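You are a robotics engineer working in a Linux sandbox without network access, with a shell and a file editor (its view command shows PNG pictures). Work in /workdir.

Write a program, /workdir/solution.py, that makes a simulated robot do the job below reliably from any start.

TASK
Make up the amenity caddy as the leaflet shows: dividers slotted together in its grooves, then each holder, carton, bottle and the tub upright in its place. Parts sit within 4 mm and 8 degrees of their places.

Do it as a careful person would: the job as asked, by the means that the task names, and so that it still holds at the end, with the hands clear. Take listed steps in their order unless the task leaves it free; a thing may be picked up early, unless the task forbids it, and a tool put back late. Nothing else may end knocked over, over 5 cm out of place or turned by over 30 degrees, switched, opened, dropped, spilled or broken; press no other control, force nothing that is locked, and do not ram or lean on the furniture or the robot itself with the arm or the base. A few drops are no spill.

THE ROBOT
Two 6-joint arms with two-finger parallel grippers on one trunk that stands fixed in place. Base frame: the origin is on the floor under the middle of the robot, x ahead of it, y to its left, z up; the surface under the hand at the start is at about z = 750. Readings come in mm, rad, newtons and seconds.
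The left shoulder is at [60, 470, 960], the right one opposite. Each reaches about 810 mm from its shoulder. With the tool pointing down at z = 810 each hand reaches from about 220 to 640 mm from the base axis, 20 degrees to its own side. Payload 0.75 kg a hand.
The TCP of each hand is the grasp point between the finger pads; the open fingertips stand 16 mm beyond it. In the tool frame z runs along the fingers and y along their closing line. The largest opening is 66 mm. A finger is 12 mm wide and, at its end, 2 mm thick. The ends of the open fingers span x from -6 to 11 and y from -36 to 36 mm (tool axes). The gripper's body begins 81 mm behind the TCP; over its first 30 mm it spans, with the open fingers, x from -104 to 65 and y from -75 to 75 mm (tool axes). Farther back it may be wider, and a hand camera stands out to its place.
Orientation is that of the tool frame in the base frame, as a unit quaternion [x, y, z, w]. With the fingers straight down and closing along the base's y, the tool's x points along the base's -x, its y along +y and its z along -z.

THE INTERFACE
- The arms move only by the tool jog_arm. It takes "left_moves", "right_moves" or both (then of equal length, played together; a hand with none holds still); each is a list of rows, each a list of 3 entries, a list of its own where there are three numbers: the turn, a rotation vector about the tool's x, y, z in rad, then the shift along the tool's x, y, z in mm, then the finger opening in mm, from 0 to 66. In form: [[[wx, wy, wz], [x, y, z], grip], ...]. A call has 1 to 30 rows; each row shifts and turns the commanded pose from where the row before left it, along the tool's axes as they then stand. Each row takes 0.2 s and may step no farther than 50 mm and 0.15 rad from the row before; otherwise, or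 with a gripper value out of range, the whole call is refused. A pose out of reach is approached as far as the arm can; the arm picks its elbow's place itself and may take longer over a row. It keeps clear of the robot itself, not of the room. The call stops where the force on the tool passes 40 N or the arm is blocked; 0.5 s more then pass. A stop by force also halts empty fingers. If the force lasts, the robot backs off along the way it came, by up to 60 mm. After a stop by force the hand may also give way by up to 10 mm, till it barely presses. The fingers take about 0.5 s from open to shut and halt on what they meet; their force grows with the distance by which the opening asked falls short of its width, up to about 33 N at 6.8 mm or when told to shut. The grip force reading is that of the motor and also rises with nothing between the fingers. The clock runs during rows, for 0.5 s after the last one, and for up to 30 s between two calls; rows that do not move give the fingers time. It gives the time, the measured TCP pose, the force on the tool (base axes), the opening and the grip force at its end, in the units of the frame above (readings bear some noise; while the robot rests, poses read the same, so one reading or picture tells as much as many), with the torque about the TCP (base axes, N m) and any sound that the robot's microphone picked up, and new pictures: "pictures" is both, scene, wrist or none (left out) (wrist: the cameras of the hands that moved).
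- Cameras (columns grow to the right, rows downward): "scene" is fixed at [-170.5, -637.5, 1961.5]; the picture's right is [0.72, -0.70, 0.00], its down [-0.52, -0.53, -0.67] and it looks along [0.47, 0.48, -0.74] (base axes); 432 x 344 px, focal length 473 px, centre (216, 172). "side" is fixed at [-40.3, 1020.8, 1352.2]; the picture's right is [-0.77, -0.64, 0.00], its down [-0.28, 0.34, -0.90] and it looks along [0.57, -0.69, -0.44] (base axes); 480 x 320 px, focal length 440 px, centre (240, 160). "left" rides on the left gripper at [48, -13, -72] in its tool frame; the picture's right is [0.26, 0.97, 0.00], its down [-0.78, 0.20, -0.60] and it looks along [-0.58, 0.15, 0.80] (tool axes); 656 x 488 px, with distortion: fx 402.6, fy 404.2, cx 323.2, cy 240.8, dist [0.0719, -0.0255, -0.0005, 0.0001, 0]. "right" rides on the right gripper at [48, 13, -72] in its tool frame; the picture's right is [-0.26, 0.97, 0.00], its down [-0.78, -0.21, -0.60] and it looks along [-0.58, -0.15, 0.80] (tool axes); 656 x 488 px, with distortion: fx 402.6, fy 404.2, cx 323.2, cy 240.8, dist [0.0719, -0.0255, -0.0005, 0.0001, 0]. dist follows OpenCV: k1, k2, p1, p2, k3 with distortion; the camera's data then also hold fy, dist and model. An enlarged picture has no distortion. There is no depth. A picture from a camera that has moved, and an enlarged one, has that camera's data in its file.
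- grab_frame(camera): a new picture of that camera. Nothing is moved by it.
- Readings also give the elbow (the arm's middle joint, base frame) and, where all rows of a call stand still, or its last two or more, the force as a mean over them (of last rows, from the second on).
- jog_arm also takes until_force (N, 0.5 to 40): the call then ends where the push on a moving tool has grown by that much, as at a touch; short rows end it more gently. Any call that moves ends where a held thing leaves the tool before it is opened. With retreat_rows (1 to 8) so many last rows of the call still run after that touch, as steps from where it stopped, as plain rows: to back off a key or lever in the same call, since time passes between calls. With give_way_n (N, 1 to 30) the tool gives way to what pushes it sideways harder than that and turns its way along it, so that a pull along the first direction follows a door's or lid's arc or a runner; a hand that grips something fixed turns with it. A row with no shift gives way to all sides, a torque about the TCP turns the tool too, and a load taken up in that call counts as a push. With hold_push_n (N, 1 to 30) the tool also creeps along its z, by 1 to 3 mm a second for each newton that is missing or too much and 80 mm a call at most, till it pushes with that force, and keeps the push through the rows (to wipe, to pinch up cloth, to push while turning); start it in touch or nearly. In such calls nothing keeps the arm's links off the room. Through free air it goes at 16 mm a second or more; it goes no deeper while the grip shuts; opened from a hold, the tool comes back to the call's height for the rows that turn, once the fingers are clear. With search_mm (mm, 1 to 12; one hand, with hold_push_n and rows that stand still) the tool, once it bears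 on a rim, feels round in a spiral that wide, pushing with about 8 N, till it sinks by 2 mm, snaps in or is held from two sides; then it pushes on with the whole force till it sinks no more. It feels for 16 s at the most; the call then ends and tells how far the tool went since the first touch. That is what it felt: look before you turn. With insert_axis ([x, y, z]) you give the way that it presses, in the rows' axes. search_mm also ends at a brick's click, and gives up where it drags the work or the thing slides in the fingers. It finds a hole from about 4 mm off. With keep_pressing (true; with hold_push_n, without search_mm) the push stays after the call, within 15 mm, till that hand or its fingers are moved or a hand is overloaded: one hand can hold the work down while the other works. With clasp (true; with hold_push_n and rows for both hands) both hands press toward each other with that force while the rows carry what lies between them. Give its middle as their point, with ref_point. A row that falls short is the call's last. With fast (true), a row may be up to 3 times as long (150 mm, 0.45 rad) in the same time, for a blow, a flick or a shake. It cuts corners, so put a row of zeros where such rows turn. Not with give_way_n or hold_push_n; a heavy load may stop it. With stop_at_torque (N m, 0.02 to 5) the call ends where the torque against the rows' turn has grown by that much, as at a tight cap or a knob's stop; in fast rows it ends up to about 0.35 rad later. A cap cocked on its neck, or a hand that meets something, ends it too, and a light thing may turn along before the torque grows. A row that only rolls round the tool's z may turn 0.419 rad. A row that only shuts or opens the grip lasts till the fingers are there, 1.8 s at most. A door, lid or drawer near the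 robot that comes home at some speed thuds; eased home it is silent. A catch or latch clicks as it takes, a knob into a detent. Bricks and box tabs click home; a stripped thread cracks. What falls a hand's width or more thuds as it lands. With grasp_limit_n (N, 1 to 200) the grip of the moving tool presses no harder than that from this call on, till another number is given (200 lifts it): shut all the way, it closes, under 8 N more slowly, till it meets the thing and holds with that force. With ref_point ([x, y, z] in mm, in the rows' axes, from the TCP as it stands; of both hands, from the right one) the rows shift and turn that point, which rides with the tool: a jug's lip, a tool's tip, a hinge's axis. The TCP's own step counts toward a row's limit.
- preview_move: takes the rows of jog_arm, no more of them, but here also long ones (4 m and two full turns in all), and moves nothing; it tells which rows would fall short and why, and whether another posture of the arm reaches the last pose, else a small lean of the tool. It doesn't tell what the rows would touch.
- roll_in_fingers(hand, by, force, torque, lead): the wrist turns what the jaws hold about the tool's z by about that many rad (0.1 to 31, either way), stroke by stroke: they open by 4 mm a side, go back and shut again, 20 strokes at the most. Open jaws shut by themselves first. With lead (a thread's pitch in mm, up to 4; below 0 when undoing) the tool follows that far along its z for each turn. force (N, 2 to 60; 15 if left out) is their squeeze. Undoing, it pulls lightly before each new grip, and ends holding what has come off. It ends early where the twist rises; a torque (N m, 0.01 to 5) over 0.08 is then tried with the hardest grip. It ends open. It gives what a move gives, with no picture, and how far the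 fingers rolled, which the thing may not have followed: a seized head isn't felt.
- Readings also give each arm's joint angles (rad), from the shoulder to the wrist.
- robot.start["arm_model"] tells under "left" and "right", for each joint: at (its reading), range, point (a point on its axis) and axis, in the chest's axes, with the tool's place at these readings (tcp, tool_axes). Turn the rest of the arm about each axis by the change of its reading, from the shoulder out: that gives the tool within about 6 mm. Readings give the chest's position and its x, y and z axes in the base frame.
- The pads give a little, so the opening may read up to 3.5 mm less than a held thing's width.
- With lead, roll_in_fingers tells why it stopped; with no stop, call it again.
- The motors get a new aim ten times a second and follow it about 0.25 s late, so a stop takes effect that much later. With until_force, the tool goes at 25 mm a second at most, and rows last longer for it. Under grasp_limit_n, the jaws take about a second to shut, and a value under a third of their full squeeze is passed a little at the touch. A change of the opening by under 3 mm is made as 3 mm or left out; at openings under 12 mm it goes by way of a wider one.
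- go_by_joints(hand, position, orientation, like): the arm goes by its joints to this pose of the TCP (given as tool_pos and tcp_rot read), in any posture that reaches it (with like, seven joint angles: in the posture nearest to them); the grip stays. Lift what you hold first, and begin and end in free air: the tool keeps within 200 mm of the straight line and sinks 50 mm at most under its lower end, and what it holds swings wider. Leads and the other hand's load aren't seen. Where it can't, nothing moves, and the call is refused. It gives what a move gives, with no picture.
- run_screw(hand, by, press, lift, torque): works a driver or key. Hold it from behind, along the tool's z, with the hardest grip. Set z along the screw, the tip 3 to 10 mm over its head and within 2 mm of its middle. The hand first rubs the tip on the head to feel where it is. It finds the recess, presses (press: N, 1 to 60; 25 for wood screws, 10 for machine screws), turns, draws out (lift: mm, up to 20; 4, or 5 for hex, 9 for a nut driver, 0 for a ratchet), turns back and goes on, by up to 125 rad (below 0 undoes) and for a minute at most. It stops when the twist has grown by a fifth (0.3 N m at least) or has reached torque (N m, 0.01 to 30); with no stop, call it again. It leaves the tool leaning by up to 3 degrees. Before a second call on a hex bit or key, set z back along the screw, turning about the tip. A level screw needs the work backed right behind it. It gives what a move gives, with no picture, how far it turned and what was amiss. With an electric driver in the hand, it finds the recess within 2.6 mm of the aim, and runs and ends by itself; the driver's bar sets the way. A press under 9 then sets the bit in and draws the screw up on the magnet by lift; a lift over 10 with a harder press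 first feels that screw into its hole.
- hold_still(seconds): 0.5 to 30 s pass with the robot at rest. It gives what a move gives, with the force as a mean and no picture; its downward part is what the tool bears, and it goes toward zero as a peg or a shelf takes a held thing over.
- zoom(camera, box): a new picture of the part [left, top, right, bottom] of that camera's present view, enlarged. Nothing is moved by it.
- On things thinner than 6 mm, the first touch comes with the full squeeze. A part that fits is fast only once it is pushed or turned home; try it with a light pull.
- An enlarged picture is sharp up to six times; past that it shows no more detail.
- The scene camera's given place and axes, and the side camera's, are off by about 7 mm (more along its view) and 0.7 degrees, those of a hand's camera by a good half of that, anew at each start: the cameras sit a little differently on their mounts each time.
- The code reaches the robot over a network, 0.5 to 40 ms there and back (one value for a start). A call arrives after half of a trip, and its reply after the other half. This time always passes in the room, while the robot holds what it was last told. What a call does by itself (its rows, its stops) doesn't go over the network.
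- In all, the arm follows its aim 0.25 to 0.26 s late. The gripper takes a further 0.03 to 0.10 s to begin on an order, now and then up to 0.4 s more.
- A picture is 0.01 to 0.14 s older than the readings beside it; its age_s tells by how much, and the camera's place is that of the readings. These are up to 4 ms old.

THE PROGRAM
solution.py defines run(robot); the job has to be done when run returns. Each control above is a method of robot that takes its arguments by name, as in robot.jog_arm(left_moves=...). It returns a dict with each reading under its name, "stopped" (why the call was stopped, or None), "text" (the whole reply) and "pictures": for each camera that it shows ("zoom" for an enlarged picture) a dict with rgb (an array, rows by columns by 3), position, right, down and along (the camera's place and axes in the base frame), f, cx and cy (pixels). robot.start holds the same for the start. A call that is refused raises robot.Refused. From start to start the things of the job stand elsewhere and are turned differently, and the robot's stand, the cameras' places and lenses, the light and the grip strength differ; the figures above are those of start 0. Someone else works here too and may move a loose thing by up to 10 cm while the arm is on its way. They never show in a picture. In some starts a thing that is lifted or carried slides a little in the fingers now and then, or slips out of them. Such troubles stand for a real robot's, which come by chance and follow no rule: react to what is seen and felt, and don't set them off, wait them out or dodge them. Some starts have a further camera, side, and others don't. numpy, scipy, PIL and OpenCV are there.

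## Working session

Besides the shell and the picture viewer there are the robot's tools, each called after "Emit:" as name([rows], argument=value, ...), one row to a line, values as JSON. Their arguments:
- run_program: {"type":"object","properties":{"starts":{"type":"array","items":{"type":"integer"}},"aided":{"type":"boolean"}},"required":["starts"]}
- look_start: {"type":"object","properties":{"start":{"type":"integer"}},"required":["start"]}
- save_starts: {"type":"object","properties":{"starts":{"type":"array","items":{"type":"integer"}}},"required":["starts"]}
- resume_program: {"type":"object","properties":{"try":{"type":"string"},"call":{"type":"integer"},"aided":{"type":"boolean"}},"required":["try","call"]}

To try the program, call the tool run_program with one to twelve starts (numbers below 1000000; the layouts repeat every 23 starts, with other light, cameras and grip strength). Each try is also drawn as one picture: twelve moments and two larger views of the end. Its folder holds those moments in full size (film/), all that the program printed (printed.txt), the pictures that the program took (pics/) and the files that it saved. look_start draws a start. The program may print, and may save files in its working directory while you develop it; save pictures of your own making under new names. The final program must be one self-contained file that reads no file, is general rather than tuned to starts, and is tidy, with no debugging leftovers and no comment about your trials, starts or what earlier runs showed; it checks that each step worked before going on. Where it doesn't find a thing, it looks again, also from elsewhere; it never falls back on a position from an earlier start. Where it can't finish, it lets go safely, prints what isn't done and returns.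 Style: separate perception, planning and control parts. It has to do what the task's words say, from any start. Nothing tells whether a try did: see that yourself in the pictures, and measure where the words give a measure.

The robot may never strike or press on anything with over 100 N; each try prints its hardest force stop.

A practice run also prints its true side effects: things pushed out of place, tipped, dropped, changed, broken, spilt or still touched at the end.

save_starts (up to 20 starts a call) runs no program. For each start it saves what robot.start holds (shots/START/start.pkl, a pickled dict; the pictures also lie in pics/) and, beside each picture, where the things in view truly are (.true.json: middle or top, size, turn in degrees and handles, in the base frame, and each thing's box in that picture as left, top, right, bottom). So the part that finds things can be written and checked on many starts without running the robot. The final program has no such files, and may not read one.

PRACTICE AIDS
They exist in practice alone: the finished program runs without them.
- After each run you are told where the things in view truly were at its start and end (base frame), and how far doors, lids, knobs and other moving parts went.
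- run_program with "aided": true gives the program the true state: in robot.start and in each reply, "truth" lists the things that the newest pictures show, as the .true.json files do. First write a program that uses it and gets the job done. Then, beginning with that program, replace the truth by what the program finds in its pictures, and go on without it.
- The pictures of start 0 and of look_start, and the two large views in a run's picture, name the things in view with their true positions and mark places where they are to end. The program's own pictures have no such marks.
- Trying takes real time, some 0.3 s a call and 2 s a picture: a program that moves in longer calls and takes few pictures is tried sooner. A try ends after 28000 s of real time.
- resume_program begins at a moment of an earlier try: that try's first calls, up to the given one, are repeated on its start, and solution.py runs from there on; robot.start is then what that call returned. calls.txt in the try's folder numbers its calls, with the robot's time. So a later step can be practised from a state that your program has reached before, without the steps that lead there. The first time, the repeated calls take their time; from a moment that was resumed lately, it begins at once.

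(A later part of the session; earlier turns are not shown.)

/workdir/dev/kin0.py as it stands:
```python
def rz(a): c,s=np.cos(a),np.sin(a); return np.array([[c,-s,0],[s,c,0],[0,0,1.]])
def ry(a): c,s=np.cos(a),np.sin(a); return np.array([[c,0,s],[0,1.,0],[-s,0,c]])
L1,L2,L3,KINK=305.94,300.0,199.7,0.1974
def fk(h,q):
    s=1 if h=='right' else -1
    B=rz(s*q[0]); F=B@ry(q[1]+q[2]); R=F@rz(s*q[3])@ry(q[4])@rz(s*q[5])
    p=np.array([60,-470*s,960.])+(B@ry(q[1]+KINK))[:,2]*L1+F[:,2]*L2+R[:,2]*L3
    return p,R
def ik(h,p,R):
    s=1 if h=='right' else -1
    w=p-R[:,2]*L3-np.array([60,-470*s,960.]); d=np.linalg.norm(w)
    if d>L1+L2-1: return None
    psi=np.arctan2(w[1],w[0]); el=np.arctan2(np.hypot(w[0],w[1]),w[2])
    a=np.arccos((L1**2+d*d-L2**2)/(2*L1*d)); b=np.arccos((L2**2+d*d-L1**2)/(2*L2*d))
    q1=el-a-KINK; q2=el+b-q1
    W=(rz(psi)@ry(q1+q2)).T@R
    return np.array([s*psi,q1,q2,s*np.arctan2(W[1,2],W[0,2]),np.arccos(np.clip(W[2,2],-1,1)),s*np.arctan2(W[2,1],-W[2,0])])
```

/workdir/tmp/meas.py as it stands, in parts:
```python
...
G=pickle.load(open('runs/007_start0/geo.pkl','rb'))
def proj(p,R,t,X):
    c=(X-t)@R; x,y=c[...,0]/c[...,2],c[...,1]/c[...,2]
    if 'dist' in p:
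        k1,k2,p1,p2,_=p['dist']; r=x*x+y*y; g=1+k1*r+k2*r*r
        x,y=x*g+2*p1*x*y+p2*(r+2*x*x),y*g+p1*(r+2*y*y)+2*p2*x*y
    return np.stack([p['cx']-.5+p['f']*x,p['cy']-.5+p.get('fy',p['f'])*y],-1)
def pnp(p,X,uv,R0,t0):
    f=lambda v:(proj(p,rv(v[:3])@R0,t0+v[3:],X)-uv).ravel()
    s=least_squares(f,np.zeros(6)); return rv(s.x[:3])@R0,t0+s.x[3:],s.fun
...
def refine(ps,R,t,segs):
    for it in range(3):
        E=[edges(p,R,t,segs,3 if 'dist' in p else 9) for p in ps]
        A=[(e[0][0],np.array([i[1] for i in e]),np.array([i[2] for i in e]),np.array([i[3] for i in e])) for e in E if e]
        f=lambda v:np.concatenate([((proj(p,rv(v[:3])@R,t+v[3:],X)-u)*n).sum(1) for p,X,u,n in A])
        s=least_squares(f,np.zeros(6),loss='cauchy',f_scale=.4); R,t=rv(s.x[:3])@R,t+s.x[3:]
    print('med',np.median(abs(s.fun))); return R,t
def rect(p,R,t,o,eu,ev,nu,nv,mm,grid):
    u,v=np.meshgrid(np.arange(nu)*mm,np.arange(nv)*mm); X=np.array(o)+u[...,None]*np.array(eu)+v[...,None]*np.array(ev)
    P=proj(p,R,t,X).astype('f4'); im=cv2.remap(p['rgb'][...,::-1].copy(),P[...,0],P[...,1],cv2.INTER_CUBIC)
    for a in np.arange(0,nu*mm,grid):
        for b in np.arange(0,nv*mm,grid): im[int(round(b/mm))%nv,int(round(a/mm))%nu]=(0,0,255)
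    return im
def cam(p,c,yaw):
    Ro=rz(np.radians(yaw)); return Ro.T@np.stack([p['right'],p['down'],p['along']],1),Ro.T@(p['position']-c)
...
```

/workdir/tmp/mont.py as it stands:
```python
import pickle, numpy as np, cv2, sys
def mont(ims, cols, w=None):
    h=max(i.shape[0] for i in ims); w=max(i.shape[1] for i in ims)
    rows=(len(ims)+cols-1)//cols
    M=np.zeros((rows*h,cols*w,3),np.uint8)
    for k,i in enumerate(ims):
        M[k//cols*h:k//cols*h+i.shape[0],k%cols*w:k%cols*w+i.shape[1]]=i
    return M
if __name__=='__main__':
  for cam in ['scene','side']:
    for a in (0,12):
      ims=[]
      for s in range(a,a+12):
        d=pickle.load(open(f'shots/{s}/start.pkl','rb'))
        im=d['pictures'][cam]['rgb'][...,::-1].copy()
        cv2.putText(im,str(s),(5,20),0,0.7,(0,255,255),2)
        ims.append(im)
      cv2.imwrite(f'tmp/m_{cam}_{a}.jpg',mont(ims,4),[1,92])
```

View /workdir/tmp/a.png

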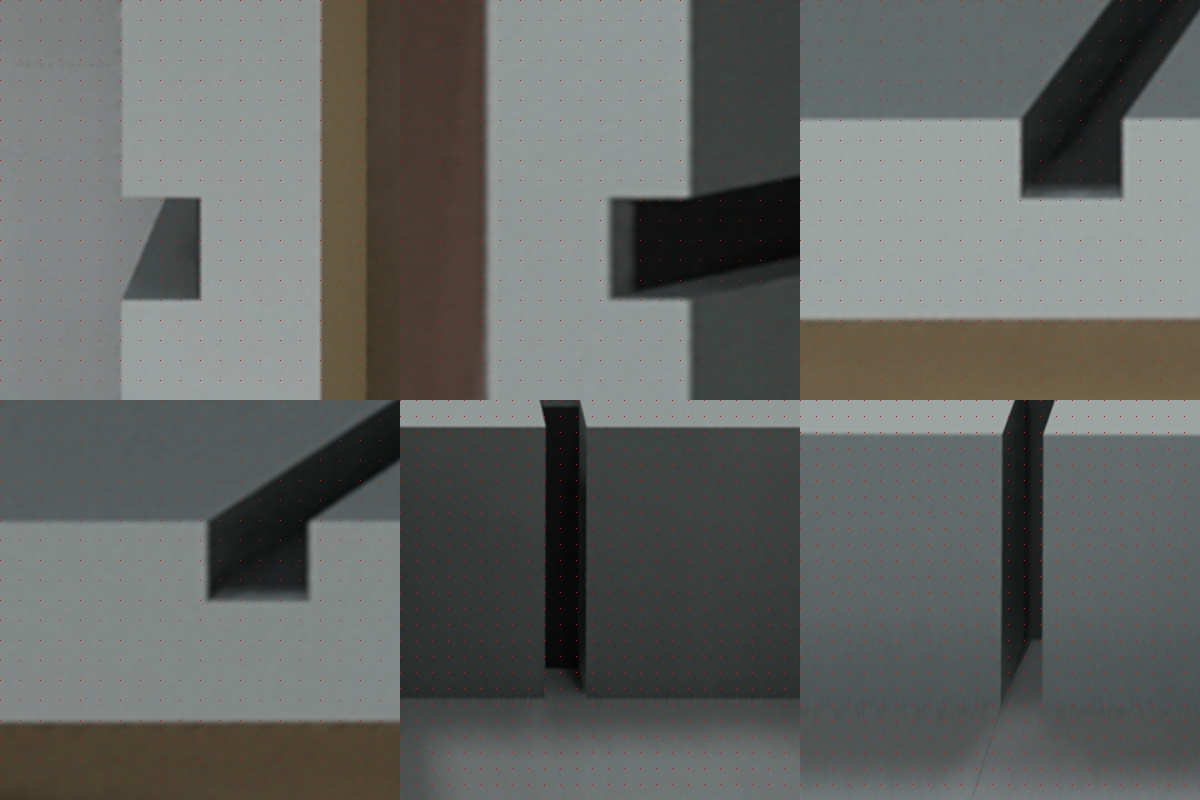

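```bash
cd /workdir; cat > tmp/meas2.py <<'E'
import sys; sys.path.insert(0,'tmp')
from meas import *
import json
def load(n):
    p=json.load(open(f'runs/003_start0/pics/{n}_zoom.json')); p={k:np.array(v) if isinstance(v,list) else v for k,v in p.items()}
    p['rgb']=cv2.imread(f'runs/003_start0/pics/{n}_zoom.png')[...,::-1].copy(); return p
def rect2(p,c,yaw,o,eu,ev,nu,nv,mm,grid=10):
    R,t=cam(p,np.array(c,float),yaw); im=rect(p,R,t,o,eu,ev,nu,nv,mm,grid); return (255*(im/255.)**.7).astype('u1')
fit=load('012'); toil=load('013'); cad=load('011')
a=rect2(fit,[462,290,755],-90,[-140,-2,50],[1,0,0],[0,0,-1],1400,330,.2)
b=rect2(fit,[402,290,755],-90,[-140,-2,50],[1,0,0],[0,0,-1],1400,330,.2)
p=G['l0'][0]; R0,t0=cam(p,np.array([526,237,755.]),66)
X=np.array([[40.5,-26.5,48],[40.5,26.5,48],[-40.5,26.5,48],[-40.5,-26.5,48.]])
print(proj(p,R0,t0,X))
uv=np.array([[611,152],[612,56],[441,117],[455,203.]])
R,t,f=pnp(p,X,uv,R0,t0); R,t=refine([p],R,t,[(X[i],X[i-1]) for i in range(4)]); print(f)
c=rect(p,R,t,[-45,-30,48],[1,0,0],[0,1,0],600,400,.15,5)
d=rect2(toil,[554,-208,755],-140,[-35,0,105],[1,0,0],[0,0,-1],280,460,.25)
e=rect2(toil,[492,-323,755],-140,[-45,0,105],[1,0,0],[0,0,-1],360,460,.25)
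g=rect2(cad,[527,-12,750],-96,[-70,-58,50],[1,0,0],[0,0,-1],280,120,.5)
cv2.imwrite('tmp/a.png',np.vstack([a,b,cv2.copyMakeBorder(np.hstack([cv2.copyMakeBorder(c,0,60,0,0,0),d,e]),0,0,0,160,0),cv2.copyMakeBorder(g,0,0,0,1120,0)]))
E
python3 tmp/meas2.py
```

```text
[[646.66 142.41]
 [653.15  34.56]
 [465.22 105.9 ]
 [482.03 194.56]]
med 0.2239156052778872
[-1.5   2.25  0.56 -1.69 -1.19  0.82  2.3  -1.26]
```

View /workdir/tmp/a.png

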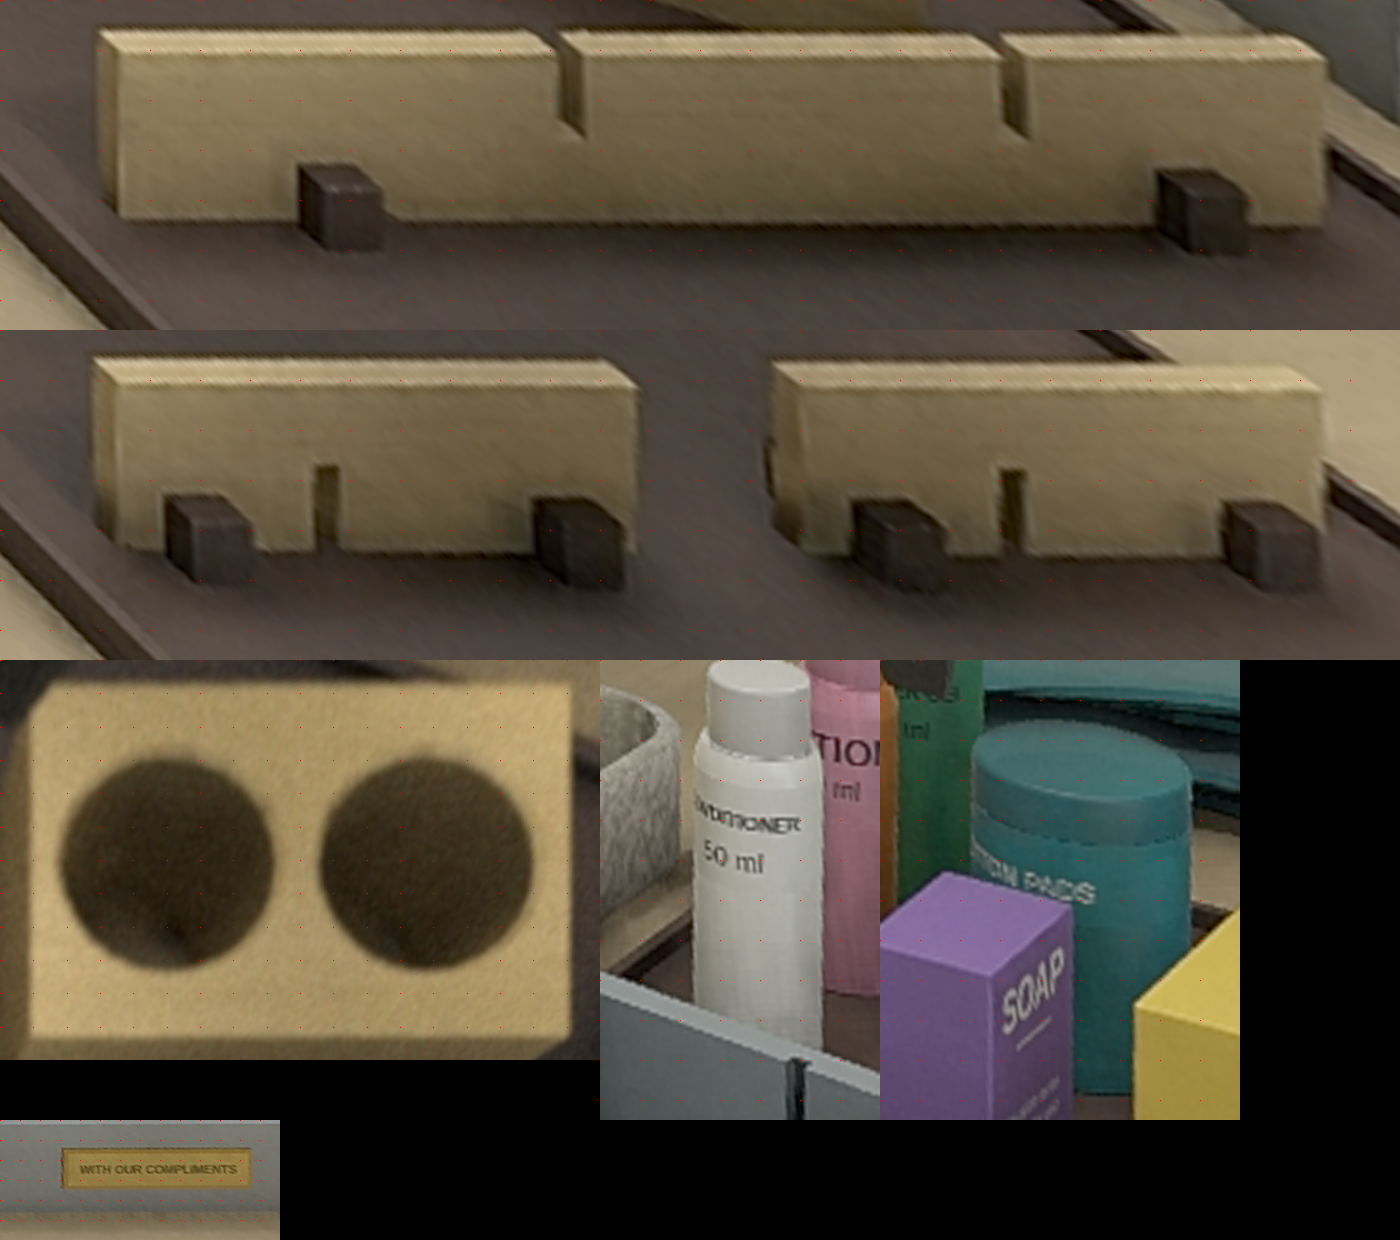

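```bash
cd /workdir
cat > tmp/col.py <<'E'
import sys,glob; sys.path.insert(0,'dev'); sys.path.insert(0,'tmp')
from k import *
def mode(rgb):
    g=np.log(cv2.GaussianBlur(rgb,(0,0),2)[::4,::4].reshape(-1,3)+4.); a=g[:,0]-g[:,1]; b=g[:,2]-g[:,1]
    ok=(a>-.05)&(a<.4)&(b<-.15)&(b>-.65)&(g[:,1]>3.9)
    return np.array([np.median(a[ok]),np.median(b[ok]),np.exp(np.median(g[ok,1]))/100])
M=np.array([[mode(pickle.load(open(f'shots/{s}/start.pkl','rb'))['pictures'][h]['rgb']) for h in('left','right')] for s in range(40)])
print(M.min((0,1)),M.mean((0,1)),M.max((0,1)),M.std((0,1)),(M[:,0]-M[:,1]).std(0))
for s in(0,10):
  S=pickle.load(open(f'runs/006_start{s}/shots.pkl','rb'))
  for h in('left','right'): print(np.array([mode(r['pictures'][h]['rgb']) for r in S['shots']]).T)
from mont import mont
ims=[cv2.resize(pickle.load(open(f'shots/{s}/start.pkl','rb'))['pictures'][h]['rgb'][...,::-1],None,fx=0.33,fy=0.33,interpolation=cv2.INTER_AREA) for s in range(24) for h in('left','right')]
cv2.imwrite('tmp/a.jpg',mont(ims,8))
E
python3 tmp/col.py
```

```text
[ 0.05 -0.4   0.93] [ 0.14 -0.32  1.32] [ 0.22 -0.24  1.77] [0.03 0.03 0.17] [0.04 0.04 0.14]
[[ 0.12  0.12  0.12  0.12  0.12  0.12  0.13  0.12]
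 [-0.28 -0.28 -0.29 -0.29 -0.29 -0.3  -0.31 -0.3 ]
 [ 1.39  1.31  1.39  1.28  1.34  1.46  1.16  1.49]]
[[ 0.13  0.13  0.13  0.13  0.13  0.14  0.15  0.13]
 [-0.28 -0.28 -0.28 -0.28 -0.28 -0.32 -0.32 -0.29]
 [ 1.55  1.44  1.45  1.23  1.36  1.27  1.3   1.57]]
[[ 0.13  0.13  0.13  0.13  0.13  0.13  0.13  0.13]
 [-0.32 -0.32 -0.34 -0.34 -0.32 -0.34 -0.34 -0.34]
 [ 1.27  1.25  1.18  1.28  1.21  1.28  1.14  1.4 ]]
[[ 0.12  0.11  0.12  0.12  0.12  0.13  0.12  0.12]
 [-0.27 -0.27 -0.27 -0.27 -0.27 -0.3  -0.3  -0.28]
 [ 1.26  1.28  1.29  1.26  1.12  1.11  0.97  1.21]]
```

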